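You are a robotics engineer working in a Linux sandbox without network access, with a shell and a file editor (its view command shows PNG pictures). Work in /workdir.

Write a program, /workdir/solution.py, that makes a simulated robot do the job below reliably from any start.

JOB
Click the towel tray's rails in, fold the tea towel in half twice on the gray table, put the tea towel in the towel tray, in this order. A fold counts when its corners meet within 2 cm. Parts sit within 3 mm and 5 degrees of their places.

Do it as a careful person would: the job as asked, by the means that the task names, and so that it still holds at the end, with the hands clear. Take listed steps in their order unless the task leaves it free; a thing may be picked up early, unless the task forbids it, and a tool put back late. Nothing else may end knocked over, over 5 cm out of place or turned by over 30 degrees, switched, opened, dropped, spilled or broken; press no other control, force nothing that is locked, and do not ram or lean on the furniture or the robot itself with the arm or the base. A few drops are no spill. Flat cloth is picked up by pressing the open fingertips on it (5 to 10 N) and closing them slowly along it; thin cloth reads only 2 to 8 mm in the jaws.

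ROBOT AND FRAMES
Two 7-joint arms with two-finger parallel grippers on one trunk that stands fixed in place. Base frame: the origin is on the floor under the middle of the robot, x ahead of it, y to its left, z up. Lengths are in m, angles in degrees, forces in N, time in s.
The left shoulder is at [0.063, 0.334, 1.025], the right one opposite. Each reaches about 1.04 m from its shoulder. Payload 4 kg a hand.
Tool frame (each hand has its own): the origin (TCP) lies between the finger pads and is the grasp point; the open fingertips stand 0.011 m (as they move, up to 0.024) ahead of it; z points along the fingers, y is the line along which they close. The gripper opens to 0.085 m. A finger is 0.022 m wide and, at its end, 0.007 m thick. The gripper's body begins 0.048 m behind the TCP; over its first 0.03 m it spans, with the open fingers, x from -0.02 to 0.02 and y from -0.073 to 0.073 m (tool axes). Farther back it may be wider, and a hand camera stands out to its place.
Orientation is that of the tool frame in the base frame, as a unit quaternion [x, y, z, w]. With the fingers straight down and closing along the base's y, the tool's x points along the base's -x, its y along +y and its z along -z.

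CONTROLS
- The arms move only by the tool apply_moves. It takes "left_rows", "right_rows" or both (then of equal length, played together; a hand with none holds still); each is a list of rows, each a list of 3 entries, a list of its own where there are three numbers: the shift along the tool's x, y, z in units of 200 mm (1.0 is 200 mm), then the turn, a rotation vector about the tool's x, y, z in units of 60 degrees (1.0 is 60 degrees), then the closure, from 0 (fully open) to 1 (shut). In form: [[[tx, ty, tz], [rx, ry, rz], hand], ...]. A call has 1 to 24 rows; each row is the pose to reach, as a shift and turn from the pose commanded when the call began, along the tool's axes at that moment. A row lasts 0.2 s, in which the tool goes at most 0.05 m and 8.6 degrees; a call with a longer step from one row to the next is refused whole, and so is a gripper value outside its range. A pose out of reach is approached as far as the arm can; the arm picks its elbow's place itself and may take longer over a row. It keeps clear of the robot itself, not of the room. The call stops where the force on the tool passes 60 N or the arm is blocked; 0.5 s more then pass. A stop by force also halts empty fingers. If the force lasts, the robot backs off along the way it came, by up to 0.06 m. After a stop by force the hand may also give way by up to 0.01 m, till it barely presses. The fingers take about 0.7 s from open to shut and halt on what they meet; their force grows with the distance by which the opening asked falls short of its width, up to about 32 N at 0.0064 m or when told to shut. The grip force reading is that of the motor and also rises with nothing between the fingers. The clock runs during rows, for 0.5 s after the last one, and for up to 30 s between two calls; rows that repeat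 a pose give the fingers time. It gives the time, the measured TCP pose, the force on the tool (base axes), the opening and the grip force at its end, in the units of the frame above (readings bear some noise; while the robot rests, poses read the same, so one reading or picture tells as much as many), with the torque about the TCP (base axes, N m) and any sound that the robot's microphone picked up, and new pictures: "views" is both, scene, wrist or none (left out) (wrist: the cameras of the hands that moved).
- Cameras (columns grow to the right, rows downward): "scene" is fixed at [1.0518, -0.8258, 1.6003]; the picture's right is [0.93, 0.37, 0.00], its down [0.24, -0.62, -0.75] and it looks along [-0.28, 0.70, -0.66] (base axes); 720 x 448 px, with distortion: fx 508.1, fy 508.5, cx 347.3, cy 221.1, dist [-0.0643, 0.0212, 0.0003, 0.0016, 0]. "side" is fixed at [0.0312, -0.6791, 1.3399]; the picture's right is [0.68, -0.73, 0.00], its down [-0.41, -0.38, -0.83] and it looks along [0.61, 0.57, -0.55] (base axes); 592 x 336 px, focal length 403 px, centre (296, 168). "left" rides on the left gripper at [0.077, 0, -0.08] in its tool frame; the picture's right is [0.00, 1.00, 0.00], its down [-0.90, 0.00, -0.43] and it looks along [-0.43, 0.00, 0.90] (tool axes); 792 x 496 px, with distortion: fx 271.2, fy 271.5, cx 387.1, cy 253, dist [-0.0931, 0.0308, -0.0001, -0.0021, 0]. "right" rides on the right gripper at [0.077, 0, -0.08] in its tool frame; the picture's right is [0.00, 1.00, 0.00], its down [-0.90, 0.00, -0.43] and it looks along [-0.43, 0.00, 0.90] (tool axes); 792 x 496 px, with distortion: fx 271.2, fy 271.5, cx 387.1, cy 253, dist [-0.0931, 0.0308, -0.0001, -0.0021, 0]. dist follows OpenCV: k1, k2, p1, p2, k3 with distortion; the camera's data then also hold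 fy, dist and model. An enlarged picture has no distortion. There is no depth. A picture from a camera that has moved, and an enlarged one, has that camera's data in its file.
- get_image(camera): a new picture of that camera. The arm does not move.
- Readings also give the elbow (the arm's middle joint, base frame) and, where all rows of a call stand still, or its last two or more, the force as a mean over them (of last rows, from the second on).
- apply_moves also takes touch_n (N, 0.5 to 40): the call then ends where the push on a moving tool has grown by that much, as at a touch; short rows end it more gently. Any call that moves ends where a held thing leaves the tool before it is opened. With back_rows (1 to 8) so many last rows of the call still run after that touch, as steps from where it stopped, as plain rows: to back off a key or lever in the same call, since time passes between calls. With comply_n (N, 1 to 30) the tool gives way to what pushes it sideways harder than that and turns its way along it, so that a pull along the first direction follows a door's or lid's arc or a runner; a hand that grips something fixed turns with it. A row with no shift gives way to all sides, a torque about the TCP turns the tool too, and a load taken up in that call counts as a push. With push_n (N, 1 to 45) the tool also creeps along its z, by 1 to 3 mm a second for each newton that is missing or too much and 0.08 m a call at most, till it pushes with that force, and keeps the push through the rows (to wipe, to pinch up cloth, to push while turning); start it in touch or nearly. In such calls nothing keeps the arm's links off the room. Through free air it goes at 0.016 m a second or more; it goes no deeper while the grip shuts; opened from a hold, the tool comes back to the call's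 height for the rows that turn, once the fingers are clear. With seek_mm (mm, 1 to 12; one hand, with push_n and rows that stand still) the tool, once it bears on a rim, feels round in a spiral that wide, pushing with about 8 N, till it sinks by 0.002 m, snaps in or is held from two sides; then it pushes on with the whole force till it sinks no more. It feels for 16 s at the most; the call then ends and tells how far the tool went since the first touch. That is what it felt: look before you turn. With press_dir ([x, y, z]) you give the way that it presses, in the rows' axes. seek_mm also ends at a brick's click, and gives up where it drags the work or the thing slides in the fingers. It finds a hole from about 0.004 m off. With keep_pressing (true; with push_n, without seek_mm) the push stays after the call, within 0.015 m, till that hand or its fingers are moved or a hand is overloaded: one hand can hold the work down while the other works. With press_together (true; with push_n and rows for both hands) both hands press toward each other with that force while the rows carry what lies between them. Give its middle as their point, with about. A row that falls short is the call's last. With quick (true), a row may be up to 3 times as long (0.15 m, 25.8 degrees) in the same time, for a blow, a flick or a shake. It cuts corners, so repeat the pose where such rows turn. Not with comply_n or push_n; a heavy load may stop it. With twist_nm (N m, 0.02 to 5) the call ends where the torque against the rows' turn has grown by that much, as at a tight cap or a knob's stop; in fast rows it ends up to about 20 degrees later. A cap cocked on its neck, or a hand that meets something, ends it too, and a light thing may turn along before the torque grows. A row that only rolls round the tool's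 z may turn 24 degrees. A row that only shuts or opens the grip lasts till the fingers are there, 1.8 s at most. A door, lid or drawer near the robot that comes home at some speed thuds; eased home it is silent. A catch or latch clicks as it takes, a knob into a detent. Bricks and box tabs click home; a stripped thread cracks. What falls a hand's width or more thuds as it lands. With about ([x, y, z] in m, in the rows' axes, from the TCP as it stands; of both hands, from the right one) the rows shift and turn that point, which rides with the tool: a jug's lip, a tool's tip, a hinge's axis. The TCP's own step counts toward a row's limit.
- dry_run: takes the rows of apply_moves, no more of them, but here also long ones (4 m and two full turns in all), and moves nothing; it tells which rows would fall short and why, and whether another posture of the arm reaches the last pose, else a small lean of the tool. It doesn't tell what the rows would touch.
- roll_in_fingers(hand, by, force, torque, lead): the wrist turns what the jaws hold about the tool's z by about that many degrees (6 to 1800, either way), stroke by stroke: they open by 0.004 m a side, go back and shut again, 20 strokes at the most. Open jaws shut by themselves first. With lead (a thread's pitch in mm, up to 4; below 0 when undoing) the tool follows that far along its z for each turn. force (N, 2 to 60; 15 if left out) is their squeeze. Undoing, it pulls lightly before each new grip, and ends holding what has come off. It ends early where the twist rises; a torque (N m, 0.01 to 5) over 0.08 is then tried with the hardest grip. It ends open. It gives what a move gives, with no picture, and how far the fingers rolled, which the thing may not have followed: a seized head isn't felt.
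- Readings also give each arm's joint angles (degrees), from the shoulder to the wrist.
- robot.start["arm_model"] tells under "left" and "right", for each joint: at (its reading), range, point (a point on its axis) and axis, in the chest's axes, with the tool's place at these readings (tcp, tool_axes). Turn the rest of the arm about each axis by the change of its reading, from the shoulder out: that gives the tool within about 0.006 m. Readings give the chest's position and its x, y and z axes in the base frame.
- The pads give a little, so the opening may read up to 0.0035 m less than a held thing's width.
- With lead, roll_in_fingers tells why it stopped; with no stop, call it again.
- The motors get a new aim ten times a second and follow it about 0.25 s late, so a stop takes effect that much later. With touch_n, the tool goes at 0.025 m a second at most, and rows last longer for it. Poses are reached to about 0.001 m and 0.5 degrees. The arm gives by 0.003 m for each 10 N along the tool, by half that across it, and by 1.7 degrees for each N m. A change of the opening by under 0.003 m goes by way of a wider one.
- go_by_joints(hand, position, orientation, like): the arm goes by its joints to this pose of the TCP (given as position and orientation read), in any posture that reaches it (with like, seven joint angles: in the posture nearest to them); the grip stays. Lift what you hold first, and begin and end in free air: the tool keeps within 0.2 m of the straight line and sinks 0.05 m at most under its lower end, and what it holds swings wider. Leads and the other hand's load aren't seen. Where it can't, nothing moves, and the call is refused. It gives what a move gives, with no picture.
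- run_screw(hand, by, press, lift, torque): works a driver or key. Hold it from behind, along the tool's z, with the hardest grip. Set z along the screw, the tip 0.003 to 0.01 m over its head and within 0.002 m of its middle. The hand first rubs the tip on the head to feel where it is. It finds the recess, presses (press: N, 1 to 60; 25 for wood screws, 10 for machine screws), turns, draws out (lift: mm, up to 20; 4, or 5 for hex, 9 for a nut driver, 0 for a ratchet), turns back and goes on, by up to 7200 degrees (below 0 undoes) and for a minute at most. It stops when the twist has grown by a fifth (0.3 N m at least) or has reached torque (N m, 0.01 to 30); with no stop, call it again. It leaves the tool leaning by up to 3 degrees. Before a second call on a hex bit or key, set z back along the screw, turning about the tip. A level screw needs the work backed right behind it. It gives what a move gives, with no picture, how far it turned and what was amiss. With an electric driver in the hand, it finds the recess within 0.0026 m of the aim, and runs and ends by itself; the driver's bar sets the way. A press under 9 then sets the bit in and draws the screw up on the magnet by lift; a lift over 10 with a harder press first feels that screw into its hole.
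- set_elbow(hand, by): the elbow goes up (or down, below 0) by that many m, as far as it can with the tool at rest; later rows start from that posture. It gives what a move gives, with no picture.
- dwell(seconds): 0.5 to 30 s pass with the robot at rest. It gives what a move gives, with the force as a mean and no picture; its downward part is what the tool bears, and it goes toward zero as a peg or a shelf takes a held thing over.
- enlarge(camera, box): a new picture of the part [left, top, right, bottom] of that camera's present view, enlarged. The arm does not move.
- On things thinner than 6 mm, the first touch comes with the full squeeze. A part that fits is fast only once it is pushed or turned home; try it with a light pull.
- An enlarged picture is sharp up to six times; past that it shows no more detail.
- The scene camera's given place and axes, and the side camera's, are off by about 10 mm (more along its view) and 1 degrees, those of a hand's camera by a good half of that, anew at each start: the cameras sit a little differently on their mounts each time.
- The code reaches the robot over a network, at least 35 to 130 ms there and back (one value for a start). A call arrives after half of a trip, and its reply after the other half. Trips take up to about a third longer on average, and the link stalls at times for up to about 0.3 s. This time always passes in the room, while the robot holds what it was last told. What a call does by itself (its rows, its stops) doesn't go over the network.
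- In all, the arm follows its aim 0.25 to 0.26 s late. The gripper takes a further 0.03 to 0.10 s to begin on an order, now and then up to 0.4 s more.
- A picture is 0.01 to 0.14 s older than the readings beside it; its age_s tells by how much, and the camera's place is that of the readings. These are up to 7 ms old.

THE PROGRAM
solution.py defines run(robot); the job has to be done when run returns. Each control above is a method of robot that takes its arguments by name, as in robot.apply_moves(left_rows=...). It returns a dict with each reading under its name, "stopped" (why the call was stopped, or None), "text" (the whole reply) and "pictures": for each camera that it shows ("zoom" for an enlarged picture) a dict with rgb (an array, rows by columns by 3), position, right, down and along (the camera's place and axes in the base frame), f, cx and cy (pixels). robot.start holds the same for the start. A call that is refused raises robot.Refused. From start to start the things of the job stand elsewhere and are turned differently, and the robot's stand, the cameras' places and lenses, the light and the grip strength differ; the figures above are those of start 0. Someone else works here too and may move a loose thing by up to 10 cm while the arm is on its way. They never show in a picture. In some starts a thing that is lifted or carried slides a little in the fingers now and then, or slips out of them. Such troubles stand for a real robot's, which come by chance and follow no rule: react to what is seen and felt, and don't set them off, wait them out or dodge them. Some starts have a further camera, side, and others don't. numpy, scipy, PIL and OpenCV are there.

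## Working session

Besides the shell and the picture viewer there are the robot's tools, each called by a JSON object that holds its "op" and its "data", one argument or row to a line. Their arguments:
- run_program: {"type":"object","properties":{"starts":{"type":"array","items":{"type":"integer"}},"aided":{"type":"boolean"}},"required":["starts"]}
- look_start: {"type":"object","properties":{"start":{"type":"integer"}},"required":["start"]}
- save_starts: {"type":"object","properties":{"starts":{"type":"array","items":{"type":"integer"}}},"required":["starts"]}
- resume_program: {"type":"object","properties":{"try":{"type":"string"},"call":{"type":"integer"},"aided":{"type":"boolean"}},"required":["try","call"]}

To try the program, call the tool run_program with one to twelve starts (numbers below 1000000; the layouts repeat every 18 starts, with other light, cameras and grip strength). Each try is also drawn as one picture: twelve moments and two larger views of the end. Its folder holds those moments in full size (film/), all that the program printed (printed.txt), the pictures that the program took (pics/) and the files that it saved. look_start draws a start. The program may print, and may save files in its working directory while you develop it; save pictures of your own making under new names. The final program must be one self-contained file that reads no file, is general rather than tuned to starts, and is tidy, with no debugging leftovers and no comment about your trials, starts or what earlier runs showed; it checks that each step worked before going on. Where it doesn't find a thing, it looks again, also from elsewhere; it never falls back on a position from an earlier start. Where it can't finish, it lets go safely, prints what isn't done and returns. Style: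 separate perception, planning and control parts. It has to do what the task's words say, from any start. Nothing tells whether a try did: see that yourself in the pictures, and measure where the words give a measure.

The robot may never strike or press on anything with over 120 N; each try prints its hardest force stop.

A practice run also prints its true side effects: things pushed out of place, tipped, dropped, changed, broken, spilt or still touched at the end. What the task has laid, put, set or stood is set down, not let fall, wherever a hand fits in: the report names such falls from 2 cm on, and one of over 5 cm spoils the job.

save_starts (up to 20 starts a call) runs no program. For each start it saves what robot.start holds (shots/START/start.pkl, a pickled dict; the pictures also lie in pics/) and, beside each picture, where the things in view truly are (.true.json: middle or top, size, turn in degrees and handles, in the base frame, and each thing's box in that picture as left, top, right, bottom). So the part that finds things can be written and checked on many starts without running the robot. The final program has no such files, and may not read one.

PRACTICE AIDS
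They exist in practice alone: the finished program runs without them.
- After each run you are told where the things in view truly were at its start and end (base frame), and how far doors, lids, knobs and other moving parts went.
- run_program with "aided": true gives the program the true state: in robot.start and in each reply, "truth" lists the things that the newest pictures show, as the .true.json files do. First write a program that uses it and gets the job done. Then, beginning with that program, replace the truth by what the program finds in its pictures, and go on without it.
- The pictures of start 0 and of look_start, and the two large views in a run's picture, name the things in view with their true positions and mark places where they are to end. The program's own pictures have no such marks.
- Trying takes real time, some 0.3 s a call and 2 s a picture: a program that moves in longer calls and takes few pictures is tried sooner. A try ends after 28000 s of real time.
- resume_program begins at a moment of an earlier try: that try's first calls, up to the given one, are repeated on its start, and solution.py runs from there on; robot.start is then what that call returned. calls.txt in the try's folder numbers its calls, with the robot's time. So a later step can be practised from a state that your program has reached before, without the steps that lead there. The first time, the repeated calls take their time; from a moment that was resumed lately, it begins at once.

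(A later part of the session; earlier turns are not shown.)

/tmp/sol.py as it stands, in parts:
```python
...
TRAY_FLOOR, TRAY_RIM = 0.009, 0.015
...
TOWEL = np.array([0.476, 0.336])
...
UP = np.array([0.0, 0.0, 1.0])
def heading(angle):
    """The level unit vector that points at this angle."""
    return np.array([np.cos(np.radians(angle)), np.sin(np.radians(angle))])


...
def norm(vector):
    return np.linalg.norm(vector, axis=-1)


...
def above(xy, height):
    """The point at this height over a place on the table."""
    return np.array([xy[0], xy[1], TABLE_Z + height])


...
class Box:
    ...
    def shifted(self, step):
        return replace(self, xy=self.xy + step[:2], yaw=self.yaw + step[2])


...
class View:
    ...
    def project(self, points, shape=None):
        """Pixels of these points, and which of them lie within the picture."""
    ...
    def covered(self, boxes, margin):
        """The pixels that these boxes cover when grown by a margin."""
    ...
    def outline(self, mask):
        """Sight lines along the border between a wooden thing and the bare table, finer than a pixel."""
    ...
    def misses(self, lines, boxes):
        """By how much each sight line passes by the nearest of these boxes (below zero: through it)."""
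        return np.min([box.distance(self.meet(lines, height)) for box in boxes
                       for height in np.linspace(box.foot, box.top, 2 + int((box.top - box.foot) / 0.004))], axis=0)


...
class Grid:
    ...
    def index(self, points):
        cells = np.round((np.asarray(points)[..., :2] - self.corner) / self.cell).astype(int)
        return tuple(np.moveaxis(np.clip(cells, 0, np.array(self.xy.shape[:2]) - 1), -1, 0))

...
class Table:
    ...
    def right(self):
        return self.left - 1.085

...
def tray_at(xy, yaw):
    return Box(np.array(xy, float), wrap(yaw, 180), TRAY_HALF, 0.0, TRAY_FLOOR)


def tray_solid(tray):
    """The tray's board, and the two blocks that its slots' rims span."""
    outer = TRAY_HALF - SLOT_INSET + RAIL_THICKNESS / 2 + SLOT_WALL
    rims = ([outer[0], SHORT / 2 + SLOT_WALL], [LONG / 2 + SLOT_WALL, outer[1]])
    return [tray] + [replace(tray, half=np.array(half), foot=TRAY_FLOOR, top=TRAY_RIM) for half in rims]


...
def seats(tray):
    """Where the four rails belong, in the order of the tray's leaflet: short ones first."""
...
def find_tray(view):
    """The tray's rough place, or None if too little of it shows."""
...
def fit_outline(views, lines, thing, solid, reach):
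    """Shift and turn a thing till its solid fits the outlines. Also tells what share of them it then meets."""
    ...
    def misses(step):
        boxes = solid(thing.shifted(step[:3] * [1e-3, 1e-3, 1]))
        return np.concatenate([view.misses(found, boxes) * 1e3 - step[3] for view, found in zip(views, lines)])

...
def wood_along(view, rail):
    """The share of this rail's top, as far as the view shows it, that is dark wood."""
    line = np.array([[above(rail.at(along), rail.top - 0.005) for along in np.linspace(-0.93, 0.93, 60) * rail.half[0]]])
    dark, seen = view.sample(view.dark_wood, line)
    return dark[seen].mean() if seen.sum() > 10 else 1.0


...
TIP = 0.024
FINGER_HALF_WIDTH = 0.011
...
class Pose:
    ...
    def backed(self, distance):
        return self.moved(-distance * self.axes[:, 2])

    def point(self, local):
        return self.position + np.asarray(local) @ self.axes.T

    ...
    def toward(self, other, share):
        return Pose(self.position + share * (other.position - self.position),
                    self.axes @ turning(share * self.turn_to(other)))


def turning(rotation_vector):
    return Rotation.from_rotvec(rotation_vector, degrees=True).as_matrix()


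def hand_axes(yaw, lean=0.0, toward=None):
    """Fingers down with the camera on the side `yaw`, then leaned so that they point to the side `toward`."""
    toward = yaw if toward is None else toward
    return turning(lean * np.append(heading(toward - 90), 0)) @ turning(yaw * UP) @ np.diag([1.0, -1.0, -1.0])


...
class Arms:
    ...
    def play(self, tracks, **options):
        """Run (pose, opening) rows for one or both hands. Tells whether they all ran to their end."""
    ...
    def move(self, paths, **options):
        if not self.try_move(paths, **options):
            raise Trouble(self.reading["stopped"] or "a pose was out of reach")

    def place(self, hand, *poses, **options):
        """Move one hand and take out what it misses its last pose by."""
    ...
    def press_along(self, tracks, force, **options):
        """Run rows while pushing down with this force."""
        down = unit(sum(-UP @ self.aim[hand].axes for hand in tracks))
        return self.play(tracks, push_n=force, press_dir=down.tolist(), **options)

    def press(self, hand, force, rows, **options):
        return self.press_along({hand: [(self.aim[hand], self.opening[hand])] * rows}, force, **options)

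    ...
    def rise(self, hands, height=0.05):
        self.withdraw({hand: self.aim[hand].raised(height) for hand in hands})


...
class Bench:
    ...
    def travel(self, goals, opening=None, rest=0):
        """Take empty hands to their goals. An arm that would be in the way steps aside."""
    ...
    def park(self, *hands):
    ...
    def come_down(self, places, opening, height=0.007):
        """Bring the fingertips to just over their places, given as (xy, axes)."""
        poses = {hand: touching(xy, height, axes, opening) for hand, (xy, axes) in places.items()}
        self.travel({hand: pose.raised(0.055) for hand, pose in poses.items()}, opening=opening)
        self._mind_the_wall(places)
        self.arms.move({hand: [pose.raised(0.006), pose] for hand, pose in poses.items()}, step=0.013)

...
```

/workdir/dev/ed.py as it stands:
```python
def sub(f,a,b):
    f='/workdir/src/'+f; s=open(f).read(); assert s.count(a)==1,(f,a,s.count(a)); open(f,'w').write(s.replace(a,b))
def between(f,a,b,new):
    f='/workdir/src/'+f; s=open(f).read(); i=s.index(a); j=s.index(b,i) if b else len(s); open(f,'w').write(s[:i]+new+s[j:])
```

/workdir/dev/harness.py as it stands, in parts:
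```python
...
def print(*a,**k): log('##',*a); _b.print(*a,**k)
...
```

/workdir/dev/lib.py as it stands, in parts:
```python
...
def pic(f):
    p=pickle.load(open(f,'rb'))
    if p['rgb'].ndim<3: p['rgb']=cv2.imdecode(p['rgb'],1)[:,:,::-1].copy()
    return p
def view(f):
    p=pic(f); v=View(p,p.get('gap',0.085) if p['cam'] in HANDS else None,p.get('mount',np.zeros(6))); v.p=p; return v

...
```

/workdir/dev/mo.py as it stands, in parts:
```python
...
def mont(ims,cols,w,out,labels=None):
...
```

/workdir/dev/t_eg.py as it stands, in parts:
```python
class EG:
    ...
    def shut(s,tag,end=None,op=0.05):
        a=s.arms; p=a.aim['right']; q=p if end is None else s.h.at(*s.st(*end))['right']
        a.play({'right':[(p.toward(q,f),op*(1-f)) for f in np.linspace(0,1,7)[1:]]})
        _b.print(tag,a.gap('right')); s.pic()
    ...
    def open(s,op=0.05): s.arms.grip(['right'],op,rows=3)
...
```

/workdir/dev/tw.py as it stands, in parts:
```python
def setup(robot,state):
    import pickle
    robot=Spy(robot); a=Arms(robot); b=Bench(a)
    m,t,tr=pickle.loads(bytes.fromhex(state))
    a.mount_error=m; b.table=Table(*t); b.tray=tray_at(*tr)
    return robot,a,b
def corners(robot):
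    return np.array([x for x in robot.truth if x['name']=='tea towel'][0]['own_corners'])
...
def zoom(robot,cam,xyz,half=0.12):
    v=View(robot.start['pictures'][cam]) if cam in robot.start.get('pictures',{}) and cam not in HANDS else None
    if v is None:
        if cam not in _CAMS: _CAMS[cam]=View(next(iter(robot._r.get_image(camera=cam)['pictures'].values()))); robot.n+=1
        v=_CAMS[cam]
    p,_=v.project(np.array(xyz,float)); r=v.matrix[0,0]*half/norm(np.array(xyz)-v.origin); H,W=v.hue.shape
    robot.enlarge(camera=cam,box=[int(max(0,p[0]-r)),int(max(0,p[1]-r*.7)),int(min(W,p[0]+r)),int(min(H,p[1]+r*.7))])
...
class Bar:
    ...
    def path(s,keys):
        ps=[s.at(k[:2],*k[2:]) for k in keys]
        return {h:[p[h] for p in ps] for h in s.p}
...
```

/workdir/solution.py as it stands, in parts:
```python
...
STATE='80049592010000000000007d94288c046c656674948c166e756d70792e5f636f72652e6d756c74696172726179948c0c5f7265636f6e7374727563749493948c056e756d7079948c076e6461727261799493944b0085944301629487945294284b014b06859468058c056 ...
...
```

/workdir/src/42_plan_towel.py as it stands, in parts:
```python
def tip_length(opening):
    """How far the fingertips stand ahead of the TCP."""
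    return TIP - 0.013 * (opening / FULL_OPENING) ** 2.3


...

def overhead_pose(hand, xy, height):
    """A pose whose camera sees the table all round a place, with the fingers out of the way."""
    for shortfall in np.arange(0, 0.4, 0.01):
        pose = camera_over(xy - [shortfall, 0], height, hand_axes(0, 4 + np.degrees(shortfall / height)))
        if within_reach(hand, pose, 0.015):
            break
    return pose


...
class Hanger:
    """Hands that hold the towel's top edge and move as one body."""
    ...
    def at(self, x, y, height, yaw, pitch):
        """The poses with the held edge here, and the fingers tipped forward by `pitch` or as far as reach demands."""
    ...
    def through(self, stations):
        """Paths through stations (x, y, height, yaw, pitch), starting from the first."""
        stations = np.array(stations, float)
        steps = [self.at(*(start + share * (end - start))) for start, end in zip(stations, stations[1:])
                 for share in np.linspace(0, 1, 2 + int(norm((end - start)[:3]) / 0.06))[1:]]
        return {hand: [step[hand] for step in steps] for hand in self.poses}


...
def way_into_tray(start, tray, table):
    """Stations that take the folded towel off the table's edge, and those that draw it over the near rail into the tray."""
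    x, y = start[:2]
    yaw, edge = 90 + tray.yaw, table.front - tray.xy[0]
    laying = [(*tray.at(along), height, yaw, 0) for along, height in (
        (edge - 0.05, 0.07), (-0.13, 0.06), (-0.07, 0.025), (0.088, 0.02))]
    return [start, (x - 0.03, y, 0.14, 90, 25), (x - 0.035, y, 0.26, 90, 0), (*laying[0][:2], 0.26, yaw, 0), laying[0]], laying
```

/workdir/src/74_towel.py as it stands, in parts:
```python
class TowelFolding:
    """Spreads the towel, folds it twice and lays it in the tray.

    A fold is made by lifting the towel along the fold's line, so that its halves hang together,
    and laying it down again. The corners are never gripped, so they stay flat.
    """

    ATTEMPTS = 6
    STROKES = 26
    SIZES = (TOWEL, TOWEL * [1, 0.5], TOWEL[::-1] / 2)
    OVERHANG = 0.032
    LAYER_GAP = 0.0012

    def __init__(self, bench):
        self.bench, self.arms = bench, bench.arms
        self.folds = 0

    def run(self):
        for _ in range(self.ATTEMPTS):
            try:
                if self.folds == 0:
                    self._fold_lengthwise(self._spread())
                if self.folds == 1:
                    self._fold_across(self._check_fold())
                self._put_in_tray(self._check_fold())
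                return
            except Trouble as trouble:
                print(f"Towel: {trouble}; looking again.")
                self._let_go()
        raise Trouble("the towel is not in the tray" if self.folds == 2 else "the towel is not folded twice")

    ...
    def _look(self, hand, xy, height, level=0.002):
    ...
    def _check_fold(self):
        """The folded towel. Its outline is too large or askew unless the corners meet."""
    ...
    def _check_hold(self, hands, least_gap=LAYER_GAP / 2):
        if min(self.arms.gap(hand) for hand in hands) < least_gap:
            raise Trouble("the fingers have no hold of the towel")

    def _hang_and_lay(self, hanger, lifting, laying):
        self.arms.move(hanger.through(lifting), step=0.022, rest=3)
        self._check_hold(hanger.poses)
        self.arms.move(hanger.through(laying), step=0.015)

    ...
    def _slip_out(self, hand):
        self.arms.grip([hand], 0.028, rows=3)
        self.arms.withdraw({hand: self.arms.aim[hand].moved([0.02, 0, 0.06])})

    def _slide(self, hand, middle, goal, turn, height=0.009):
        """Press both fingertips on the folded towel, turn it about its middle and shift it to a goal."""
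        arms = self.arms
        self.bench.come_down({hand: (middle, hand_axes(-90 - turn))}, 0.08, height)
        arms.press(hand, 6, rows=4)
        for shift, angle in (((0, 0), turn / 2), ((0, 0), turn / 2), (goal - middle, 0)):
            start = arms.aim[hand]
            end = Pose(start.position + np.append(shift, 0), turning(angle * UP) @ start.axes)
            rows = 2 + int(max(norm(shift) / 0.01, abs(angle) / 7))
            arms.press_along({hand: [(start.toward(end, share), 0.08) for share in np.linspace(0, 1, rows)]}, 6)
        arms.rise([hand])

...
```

```bash
cd /workdir && PYTHONPATH=dev python3 - <<'E'
from ed import *
s=open('src/74_towel.py').read()
i=s.index('    def _slide(self')
s=s[:i]+'''    def _slide(self, hand, middle, shift, turn=0.0, height=0.009):
        """Press both fingertips on the folded towel, turn it about that place and shift it."""
        arms = self.arms
        self.bench.come_down({hand: (middle, hand_axes(-turn / 2))}, 0.08, height)
        arms.press(hand, 6, rows=4)
        for step, angle in [((0, 0), turn / 2)] * (2 if turn else 0) + [(shift, 0)]:
            start = arms.aim[hand]
            end = Pose(start.position + np.append(step, 0), turning(angle * UP) @ start.axes)
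            rows = 2 + int(max(norm(step) / 0.006, abs(angle) / 7))
            arms.press_along({hand: [(start.toward(end, share), 0.08) for share in np.linspace(0, 1, rows)]}, 6)
        arms.rise([hand])

    def _turn_round(self, sheet):
        goal = np.array([self.bench.table.front + 0.005 + TOWEL[0] / 4, 0.08])
        self._slide("left", sheet.middle, goal - sheet.middle, -180 - sheet.yaw)

    def _put_in_tray(self, sheet):
        """Slide the folded edge off the table into the right hand's waiting jaws, and lay the towel in."""
        arms, bench = self.arms, self.bench
        x, y = bench.table.front - 0.006 - FINGER_HALF_WIDTH * heading(self.SKEW)[1], sheet.corners[:2, 1].mean()
        y += 0.015 * heading(self.SKEW)[1]
        axes = hand_axes(90, self.SKEW)
        hanger = Hanger({"right": Pose(above((x, y), 0), axes).backed(TIP)}, above((x, y), 0), 90)
        over, waiting = (x + 0.03, y, 0.12, 90, 15), (x, y, -0.003, 90, self.PITCH)
        bench.park("left")
        bench.travel(hanger.at(*over), opening=0.05)
        way = hanger.through([over, (x - 0.02, y, 0.06, 90, 55), (x - 0.01, y, 0.01, 90, self.PITCH), waiting])["right"]
        arms.place("right", *(on_lower_pad(pose, 0.05) for pose in way))
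        self._slide("left", sheet.middle + [0.02, 0], [x - self.DEPTH - sheet.corners[:2, 0].mean(), 0])
        arms.play({"right": [(on_lower_pad(way[-1], width), width) for width in np.linspace(0.05, 0, 8)]})
        bench.park("left")
        self._check_hold(["right"], 2 * self.LAYER_GAP)
        self._hang_and_lay(hanger, *way_into_tray(waiting, bench.tray, bench.table))
        self._slip_out("right")
        sheet = self._look("right", bench.tray.xy + [0.02, 0], 0.33, TRAY_FLOOR + 0.003)
'''
open('src/74_towel.py','w').write(s)
sub('74_towel.py','    OVERHANG = 0.032\n','    SKEW, PITCH, DEPTH = 45, 100, 0.04\n')
sub('74_towel.py','''                self._put_in_tray(self._check_fold())''','''                    self._turn_round(self._check_fold())
                self._put_in_tray(self._check_fold())''')
sub('42_plan_towel.py','def overhead_pose','''def on_lower_pad(shut, opening):
    """The pose of an opened hand whose lower fingertip is where it would be in this pose with the fingers shut."""
    return Pose(shut.point([0, opening / 2, TIP - tip_length(opening)]), shut.axes)


def overhead_pose''')
sub('42_plan_towel.py','(0.088, 0.02))]','(0.075, 0.024))]')
sub('42_plan_towel.py','[start, (x - 0.03, y, 0.14, 90, 25),','[start, (x - 0.015, y, 0.04, 90, 65), (x - 0.03, y, 0.14, 90, 25),')
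E
cat > dev/t_f2.py <<'E'
def begin(robot,folds):
    robot,arms,bench=setup(robot,STATE); t=TowelFolding(bench); t.folds=folds; t.ATTEMPTS=1
    def hl(hanger,lifting,laying):
        zoom(robot,'side',hanger.middle,0.11)
        arms.move(hanger.through(lifting), step=0.022, rest=3); zoom(robot,'scene',above(laying[0],laying[0][2]-0.1),0.2)
        arms.move(hanger.through(laying), step=0.015); zoom(robot,'side',above(laying[-1],0.03)-[0.08,0,0],0.2)
    t._hang_and_lay=hl
    sl=t._slide
    def slide(*a,**k): sl(*a,**k); zoom(robot,'side',above((0.49,0.07),0),0.11)
    t._slide=slide
    return robot,t
E
(cat dev/t_f2.py; cat <<'E'
def run(robot):
    robot,t=begin(robot,2); t._turn_round(t._check_fold()); t.run(); zoom(robot,'scene',t.bench.tray.centre,0.2)
E
) | ./mkt 038_start7
```

```text
(no output)
```

{"op": "resume_program", "data": {
  "try": "055_start7",
  "call": 348,
  "aided": true
}}

```text
start 7: the program ran to its end; ended at 807 s after 41 calls; force stops 0; side effects: none; picture: runs/058_start7/film.png
truly, at the start (base frame, m): long rail middle [0.692, 0.395, 0.757], turned -78.0 degrees; long rail middle [0.662, 0.258, 0.757], turned -89.0 degrees; short rail middle [0.65, 0.322, 0.757], turned -174.0 degrees; short rail middle [0.76, -0.23, 0.757], turned 174.0 degrees; tea towel middle [0.745, 0.052, 0.76], its own corners [[0.643, 0.146, 0.741], [0.667, -0.015, 0.741], [0.865, -0.029, 0.741], [0.807, 0.194, 0.741]], 25% lying open; gray table top [0.845, -0.075, 0.74], turned -90.0 degrees; towel tray top [0.71, -0.45, 0.749], turned -90.0 degrees; door lever middle [0.339, 0.522, 1.021], turned to -0.0 degrees (shut 0.0, open 40.0); towel tray middle [0.71, -0.45, 0.747], turned -90.0 degrees
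truly, at the end (base frame, m): long rail middle [0.709, -0.323, 0.766], turned -90.0 degrees; long rail middle [0.709, -0.573, 0.766], turned -90.0 degrees; short rail middle [0.859, -0.447, 0.766], turned -90.0 degrees; short rail middle [0.559, -0.448, 0.766], turned 90.0 degrees; tea towel middle [0.709, -0.461, 0.752], its own corners [[0.595, -0.382, 0.75], [0.595, -0.385, 0.755], [0.595, -0.382, 0.753], [0.598, -0.386, 0.752]], 25% lying open; gray table top [0.845, -0.075, 0.74], turned -90.0 degrees; towel tray top [0.709, -0.448, 0.749], turned -90.0 degrees; towel tray middle [0.709, -0.448, 0.747], turned -90.0 degrees; door lever middle [0.339, 0.522, 1.021], turned to -0.0 degrees (shut 0.0, open 40.0)
truly, parts that move: door lever turns from 0 (shut) to 40 (open) degrees: -0 at the start, -0 to -0 on the way, -0 at the end
```

```bash
cd /workdir && r=$(ls runs | tail -1); ./tws $r; grep -o "^[0-9]* .* R \[[^]]*\] F[^ ]* g[.0-9]*" runs/$r/log.txt | grep -v " L " | cut -c1-90; ./last 4 480 16
```

```text
058_start7 
  p2 f2 [0.176 0.169 0.238 0.233 0.299 0.285] rag 0.005 gap 7 [[1,0],[0,0],[1,-2],[4,5]] 
  p14 f2 [0.173 0.177 0.245 0.24  0.3   0.297] rag 0.005 gap 8 [[0,-1],[0,0],[0,2],[-3,-6]] 
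  p40 f2 [0.165 0.169 0.223 0.235 0.278 0.288] rag 0.007 gap 5 [[0,3],[0,0],[0,3],[3,-1]]  
16 t=751/264  R [0.5067,0.0757,0.8735] F[-0.5,-0.8,0.2] g0.0503
17 t=755/266  R [0.4636,0.0771,0.7577] F[-0.3,0.2,-0.3] g0.0503
18 t=756/267  R [0.4639,0.0795,0.7589] F[0.4,-0.7,-0.3] g0.0503
19 t=757/268  R [0.4635,0.0788,0.7596] F[0.0,-0.6,-0.2] g0.0503
26 t=770/296  R [0.4645,0.0763,0.7349] F[-1.3,-0.1,1.6] g0.0036
29 t=779/333  R [0.4472,-0.0522,1.0163] F[0.3,0.1,-0.3] g0.0036
30 t=785/353  R [0.4464,-0.4695,0.9984] F[0.2,-0.4,-0.3] g0.0036
31 t=788/365  R [0.4464,-0.4677,0.8249] F[-0.1,-0.3,-0.1] g0.0036
34 t=794/392  R [0.7612,-0.468,0.7782] F[-0.1,0.3,2.7] g0.0036
35 t=794/395  R [0.776,-0.4683,0.778] F[-0.8,-0.7,3.1] g0.0036
37 t=801/417  R [0.7767,-0.4683,0.7777] F[0.9,0.2,3.0] g0.0292
38 t=802/422  R [0.7955,-0.4675,0.8356] F[0.3,0.1,-0.6] g0.0285
```

View /workdir/v/m.png

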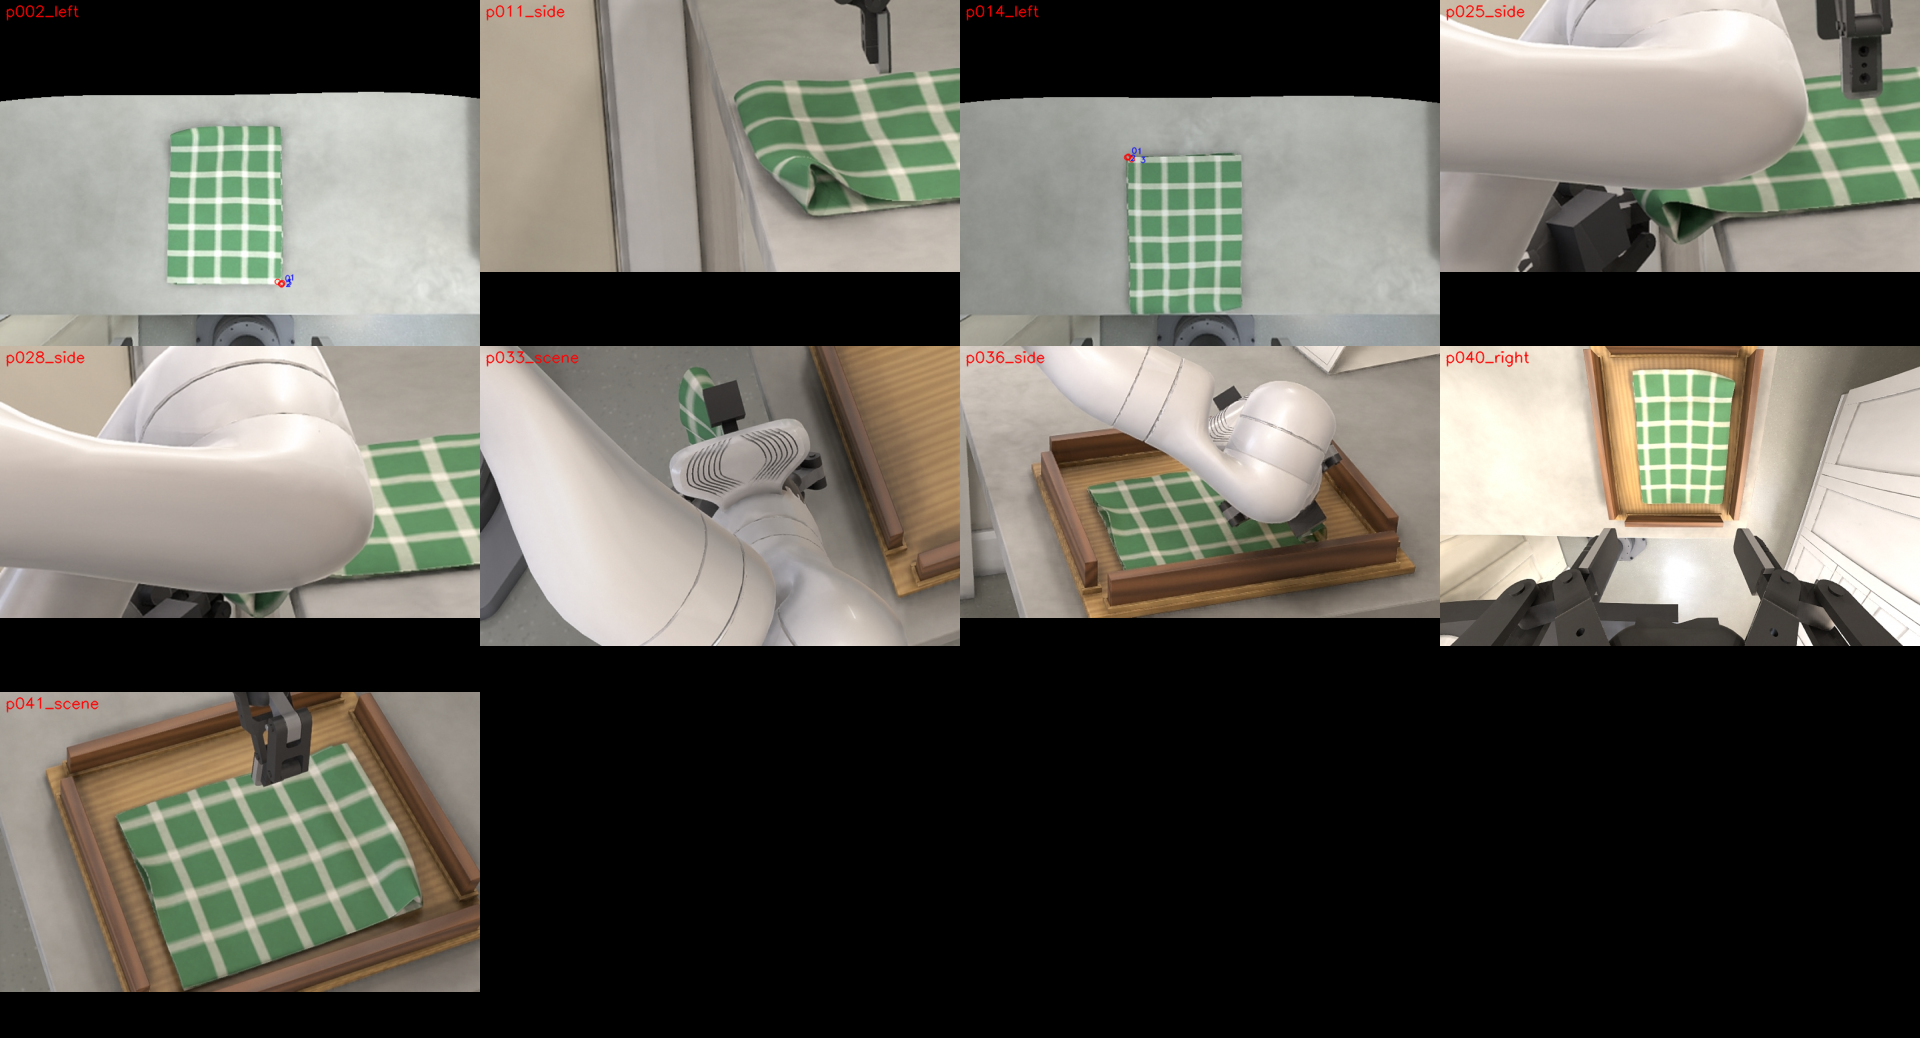

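```bash
cd /workdir && grep -E "^(16|17|26|29|30|31|34|35|38) " runs/058_start7/log.txt | grep -o "^[0-9]* \|J\[[^]]*\]" | tr '\n' ' '; echo; cat dev/lib.py | head -40; cat dev/ed.py
```

```text
16  J[-5,51,-49,107,-5,2,81] 17  J[17,101,-25,114,36,-113,139] 26  J[14,105,-26,110,40,-110,140] 29  J[-10,21,-25,106,-46,52,106] 30  J[-48,37,-9,81,-27,93,135] 31  J[-48,52,-8,89,-27,73,146] 34  J[-33,81,-14,31,-35,78,142] 35  J[-34,82,-16,31,-37,75,146] 38  J[-32,81,-16,21,-36,82,138] 
import sys,pickle,glob,os,time,importlib
src=''.join(open(f).read() for f in sorted(glob.glob('/workdir/src/*.py')))
open('/tmp/sol.py','w').write(src); sys.path[:0]=['/tmp','/workdir/dev']
from sol import *
import sol, mo
np.set_printoptions(precision=3,suppress=True,linewidth=200)
def pic(f):
    p=pickle.load(open(f,'rb'))
    if p['rgb'].ndim<3: p['rgb']=cv2.imdecode(p['rgb'],1)[:,:,::-1].copy()
    return p
def view(f):
    p=pic(f); v=View(p,p.get('gap',0.085) if p['cam'] in HANDS else None,p.get('mount',np.zeros(6))); v.p=p; return v

def truth_towel(v):
    for x in v.p.get('truth') or []:
        if x['name']=='tea towel': return x
def ortho(v,x0=0.45,x1=0.97,y0=-0.3,y1=0.42,cell=0.001,h=0.002,mark=True):
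    X,Y=np.meshgrid(np.arange(x1,x0,-cell),np.arange(y1,y0,-cell),indexing='ij')
    px,seen=v.project(np.dstack([X,Y,np.full_like(X,TABLE_Z+h)]))
    im=cv2.remap(v.p['rgb'][:,:,::-1],px,None,cv2.INTER_CUBIC)*seen[...,None].astype(np.uint8)
    im=np.ascontiguousarray(im)
    t=truth_towel(v)
    if t and mark:
        for i,c in enumerate(t['own_corners']):
            c=np.array(c); c=v.origin+(c-v.origin)*(TABLE_Z+h-v.origin[2])/(c[2]-v.origin[2])
            p=(int(round((y1-c[1])/cell)),int(round((x1-c[0])/cell))); cv2.circle(im,p,4,(0,0,255),1,cv2.LINE_AA); cv2.putText(im,str(i),(p[0]+5+8*(i%2),p[1]-5+10*(i//2)),0,0.4,(255,0,0),1,cv2.LINE_AA)
    return im
def sub(f,a,b):
    f='/workdir/src/'+f; s=open(f).read(); assert s.count(a)==1,(f,a,s.count(a)); open(f,'w').write(s.replace(a,b))
def between(f,a,b,new):
    f='/workdir/src/'+f; s=open(f).read(); i=s.index(a); j=s.index(b,i) if b else len(s); open(f,'w').write(s[:i]+new+s[j:])
```

```bash
cd /workdir && cat > /tmp/q.py <<'E'
import sys; sys.path.insert(0,'/workdir/dev')
from lib import *
from multiprocessing import Pool
def one(f):
    p=pic(f)
    if p['cam']!='right' or p['f']>400 or not p['truth']: return
    T=[x for x in p['truth'] if x['name']=='towel tray']
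    if not T: return
    k=[k for k in T[0] if k in('centre','top','middle')][0]; c=np.array(T[0][k][:2])
    if norm(np.array(p['position'][:2])-c)>0.03 or abs(p['position'][2]-1.02)>0.01: return
    v=view(f); rough=find_tray(v)
    if rough is None: return
    filled=[i for i,s in enumerate(seats(tray_at(c,rough.yaw))) if wood_along(v,s)>0.5]
    a,qa=fit_outline([v],[v.outline(v.light_wood)],rough,tray_solid,0.03)
    solid=lambda t: tray_solid(t)+[seats(t)[i] for i in filled]
    m=v.light_wood|(v.dark_wood&v.covered(solid(rough),0.015))
    b,qb=fit_outline([v],[v.outline(m)],rough,solid,0.03)
    return f.split('/')[-2],len(filled),qa,qb,norm(a.xy-c)*1000,norm(b.xy-c)*1000,a.yaw,b.yaw
fs=sorted(glob.glob('/workdir/runs/038*/p*right.pkl')+glob.glob('/workdir/runs/053*/p*right.pkl'))
R=[r for r in Pool(8).map(one,fs) if r]
for key in sorted({r[:2] for r in R}):
    A=np.array([r[2:] for r in R if r[:2]==key])
    if key[1]>1: print(key,len(A),'min q',A[:,:2].min(0).round(2),'max err',A[:,2:4].max(0).round(1),'dyaw',np.abs(A[:,4]-A[:,5]).max().round(2))
E
nproc; timeout 500 python /tmp/q.py
```

```text
2
('038_start1', 2) 11 min q [0.99 0.87] max err [1.8 1.7] dyaw 0.04
('038_start1', 3) 3 min q [1.   0.99] max err [1.5 1.5] dyaw 0.02
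('038_start15', 2) 3 min q [1.   0.99] max err [0.6 0.9] dyaw 0.03
('038_start15', 3) 3 min q [1.   0.99] max err [0.9 1.1] dyaw 0.03
('038_start15', 4) 2 min q [1.   0.98] max err [0.6 1.1] dyaw 0.03
('038_start2', 2) 2 min q [1.   0.99] max err [2.  1.9] dyaw 0.04
('038_start2', 3) 1 min q [1.   0.99] max err [1.6 2.1] dyaw 0.04
('038_start4', 2) 12 min q [1.   0.75] max err [0.8 1.1] dyaw 0.02
('038_start7', 2) 2 min q [1.   0.99] max err [0.3 0.2] dyaw 0.02
('038_start7', 3) 2 min q [1.   0.99] max err [1.5 0.7] dyaw 0.01
('038_start7', 4) 1 min q [1.   0.99] max err [0.7 0.7] dyaw 0.01
('038_start8', 2) 1 min q [1. 1.] max err [1.6 1.1] dyaw 0.05
('038_start8', 3) 3 min q [1. 1.] max err [1.6 1.2] dyaw 0.13
('038_start8', 4) 2 min q [1. 1.] max err [2.7 1.3] dyaw 0.07
('053_start7', 4) 3 min q [0.   0.52] max err [5.4 5.6] dyaw 0.17
```

```bash
cd /workdir && cat > /tmp/q2.py <<'E'
import sys; sys.path.insert(0,'/workdir/dev')
from lib import *
ims=[]
for n in (31,34,38):
    v=view(f'/workdir/runs/053_start7/p0{n}_right.pkl'); rough=find_tray(v)
    solid=lambda t: tray_solid(t)+seats(t)
    m=v.light_wood|(v.dark_wood&v.covered(solid(rough),0.015))
    l=v.outline(m); b,q=fit_outline([v],[l],rough,solid,0.03)
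    print(n,rough.xy,b.xy,q,len(l),len(v.outline(v.light_wood)),v.origin,v.p.get('age_s'))
    im=v.p['rgb'][:,:,::-1].copy()
    px,_=v.project(v.origin+l@v.axes)
    for p,e in zip(px,v.misses(l,solid(b))): im[int(p[1]),int(p[0])]=(0,160,0) if abs(e)<0.0015 else (255,0,0)
    ims.append(im[:420,170:610])
mo.mont(ims,3,440,'/workdir/v/m.png',['']*3)
E
python /tmp/q2.py
```

```text
31 [ 0.714 -0.447] [ 0.715 -0.448] 0.5160642570281124 996 40 [ 0.698 -0.449  1.02 ] 0.019
34 [ 0.714 -0.446] [ 0.709 -0.448] 0.9936908517350158 951 39 [ 0.71  -0.462  1.021] 0.029
38 [ 0.714 -0.448] [ 0.714 -0.448] 0.5181818181818182 990 42 [ 0.697 -0.446  1.022] 0.027
```

```bash
cd /workdir && cat >> /tmp/q2.py <<'E'
v=view(f'/workdir/runs/053_start7/p031_right.pkl'); rough=find_tray(v); l=v.outline(v.light_wood|(v.dark_wood&v.covered(solid(rough),0.015)))
for dx in (2,0,-2,-4,-5,-6,-8):
    e=v.misses(l,solid(rough.shifted(np.array([dx*1e-3,-0.001,0]))))*1e3; print(dx,np.percentile(e,[5,25,50,75,95]).round(1),np.log1p(e**2).sum().round())
E
python /tmp/q2.py | tail -7; grep -E "^(30|31|33|37) " runs/053_start7/log.txt | cut -c1-120
```

```text
2 [-6.  -5.7 -0.7 -0.1  7.1] 1901.0
0 [-5.6 -5.1 -0.7 -0.1  5.1] 1725.0
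-2 [-4.8 -4.1 -0.7 -0.1  3.1] 1438.0
-4 [-2.8 -2.1 -0.7 -0.1  1.1] 847.0
-5 [-1.9 -1.2 -0.7 -0.2  0.2] 512.0
-6 [-1.3 -0.9 -0.6 -0.3  0.3] 358.0
-8 [-3.3 -0.8 -0.4  1.3  1.9] 910.0
30 t=724/226  R [0.6501,-0.4494,0.9172] F[0.1,0.0,0.6] g0.085 J[-19,35,-9,85,2,42,10] ['hardest press of base, trunk or 
31 get_image right towel [[0.686, -0.027, 0.741], [0.688, -0.02, 0.744], [0.705, -0.014, 0.745], [0.698, -0.013, 0.742]]
33 t=726/230  R [0.6627,-0.4627,0.919] F[0.2,-0.3,0.1] g0.085 J[-20,36,-9,81,2,44,12] ['hardest press of base, trunk or 
37 t=731/235  R [0.6497,-0.447,0.9197] F[-0.6,0.9,0.4] g0.085 J[-19,35,-10,85,3,42,9] ['hardest press of base, trunk or 
```

View /workdir/v/m.png

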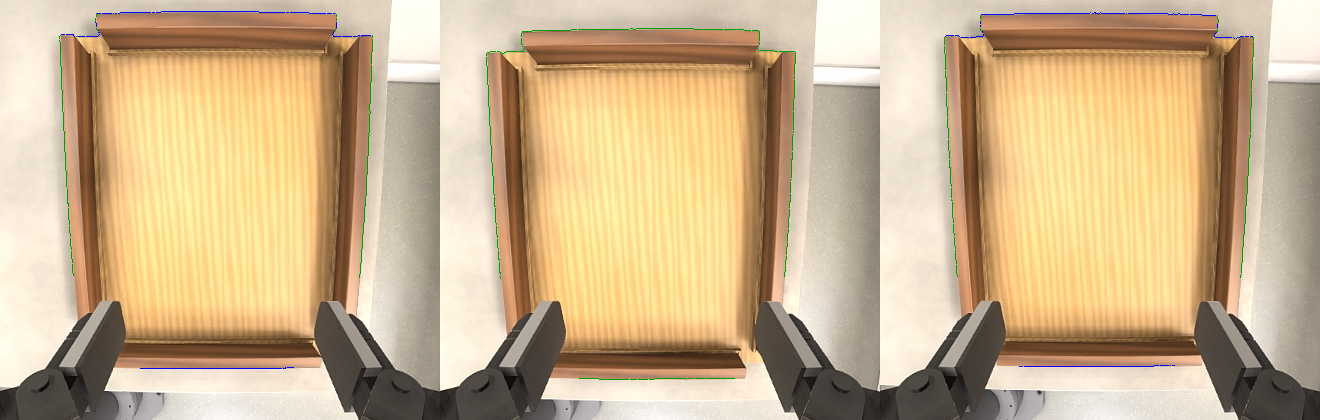

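```bash
cd /workdir && cat >> /tmp/q2.py <<'E'
def misses(step): return v.misses(l,solid(rough.shifted(step[:3]*[1e-3,1e-3,1])))*1e3-step[3]
step=np.zeros(4)
for loss, scale in (("soft_l1", 3.0), ("cauchy", 1.0)):
    r=least_squares(lambda s: np.append(misses(s), s * [0.05, 0.05, 0.05, 3]), step,loss=loss, f_scale=scale, max_nfev=40); step=r.x; print(r.x,r.nfev,r.message,r.cost,r.grad)
print(rough, type(rough.yaw))
for dx in (2,1,0,-1,-2,-4,-5,-6,-8):
    e=misses(np.array([dx,-1,0,0.])); print(dx,(np.sqrt(1+e**2/9)).sum().round(1),end='; ')
E
python /tmp/q2.py | tail -4
```

```text
[ 0.437 -0.789  0.084 -1.091] 19 `ftol` termination condition is satisfied. 3883.701890175378 [-0.943 -0.179  0.237 -0.078]
[ 0.615 -0.812  0.138 -0.629] 20 `ftol` termination condition is satisfied. 772.2847090033707 [-0.151  0.037  0.078  0.013]
Box(xy=array([ 0.714, -0.447]), yaw=0.0, half=array([0.16 , 0.135]), foot=0.0, top=0.009, slope=0.0) <class 'float'>
2 1617.0; 1 1497.1; 0 1471.5; -1 1423.0; -2 1303.2; -4 1103.6; -5 1042.8; -6 1023.0; -8 1117.2; 
```

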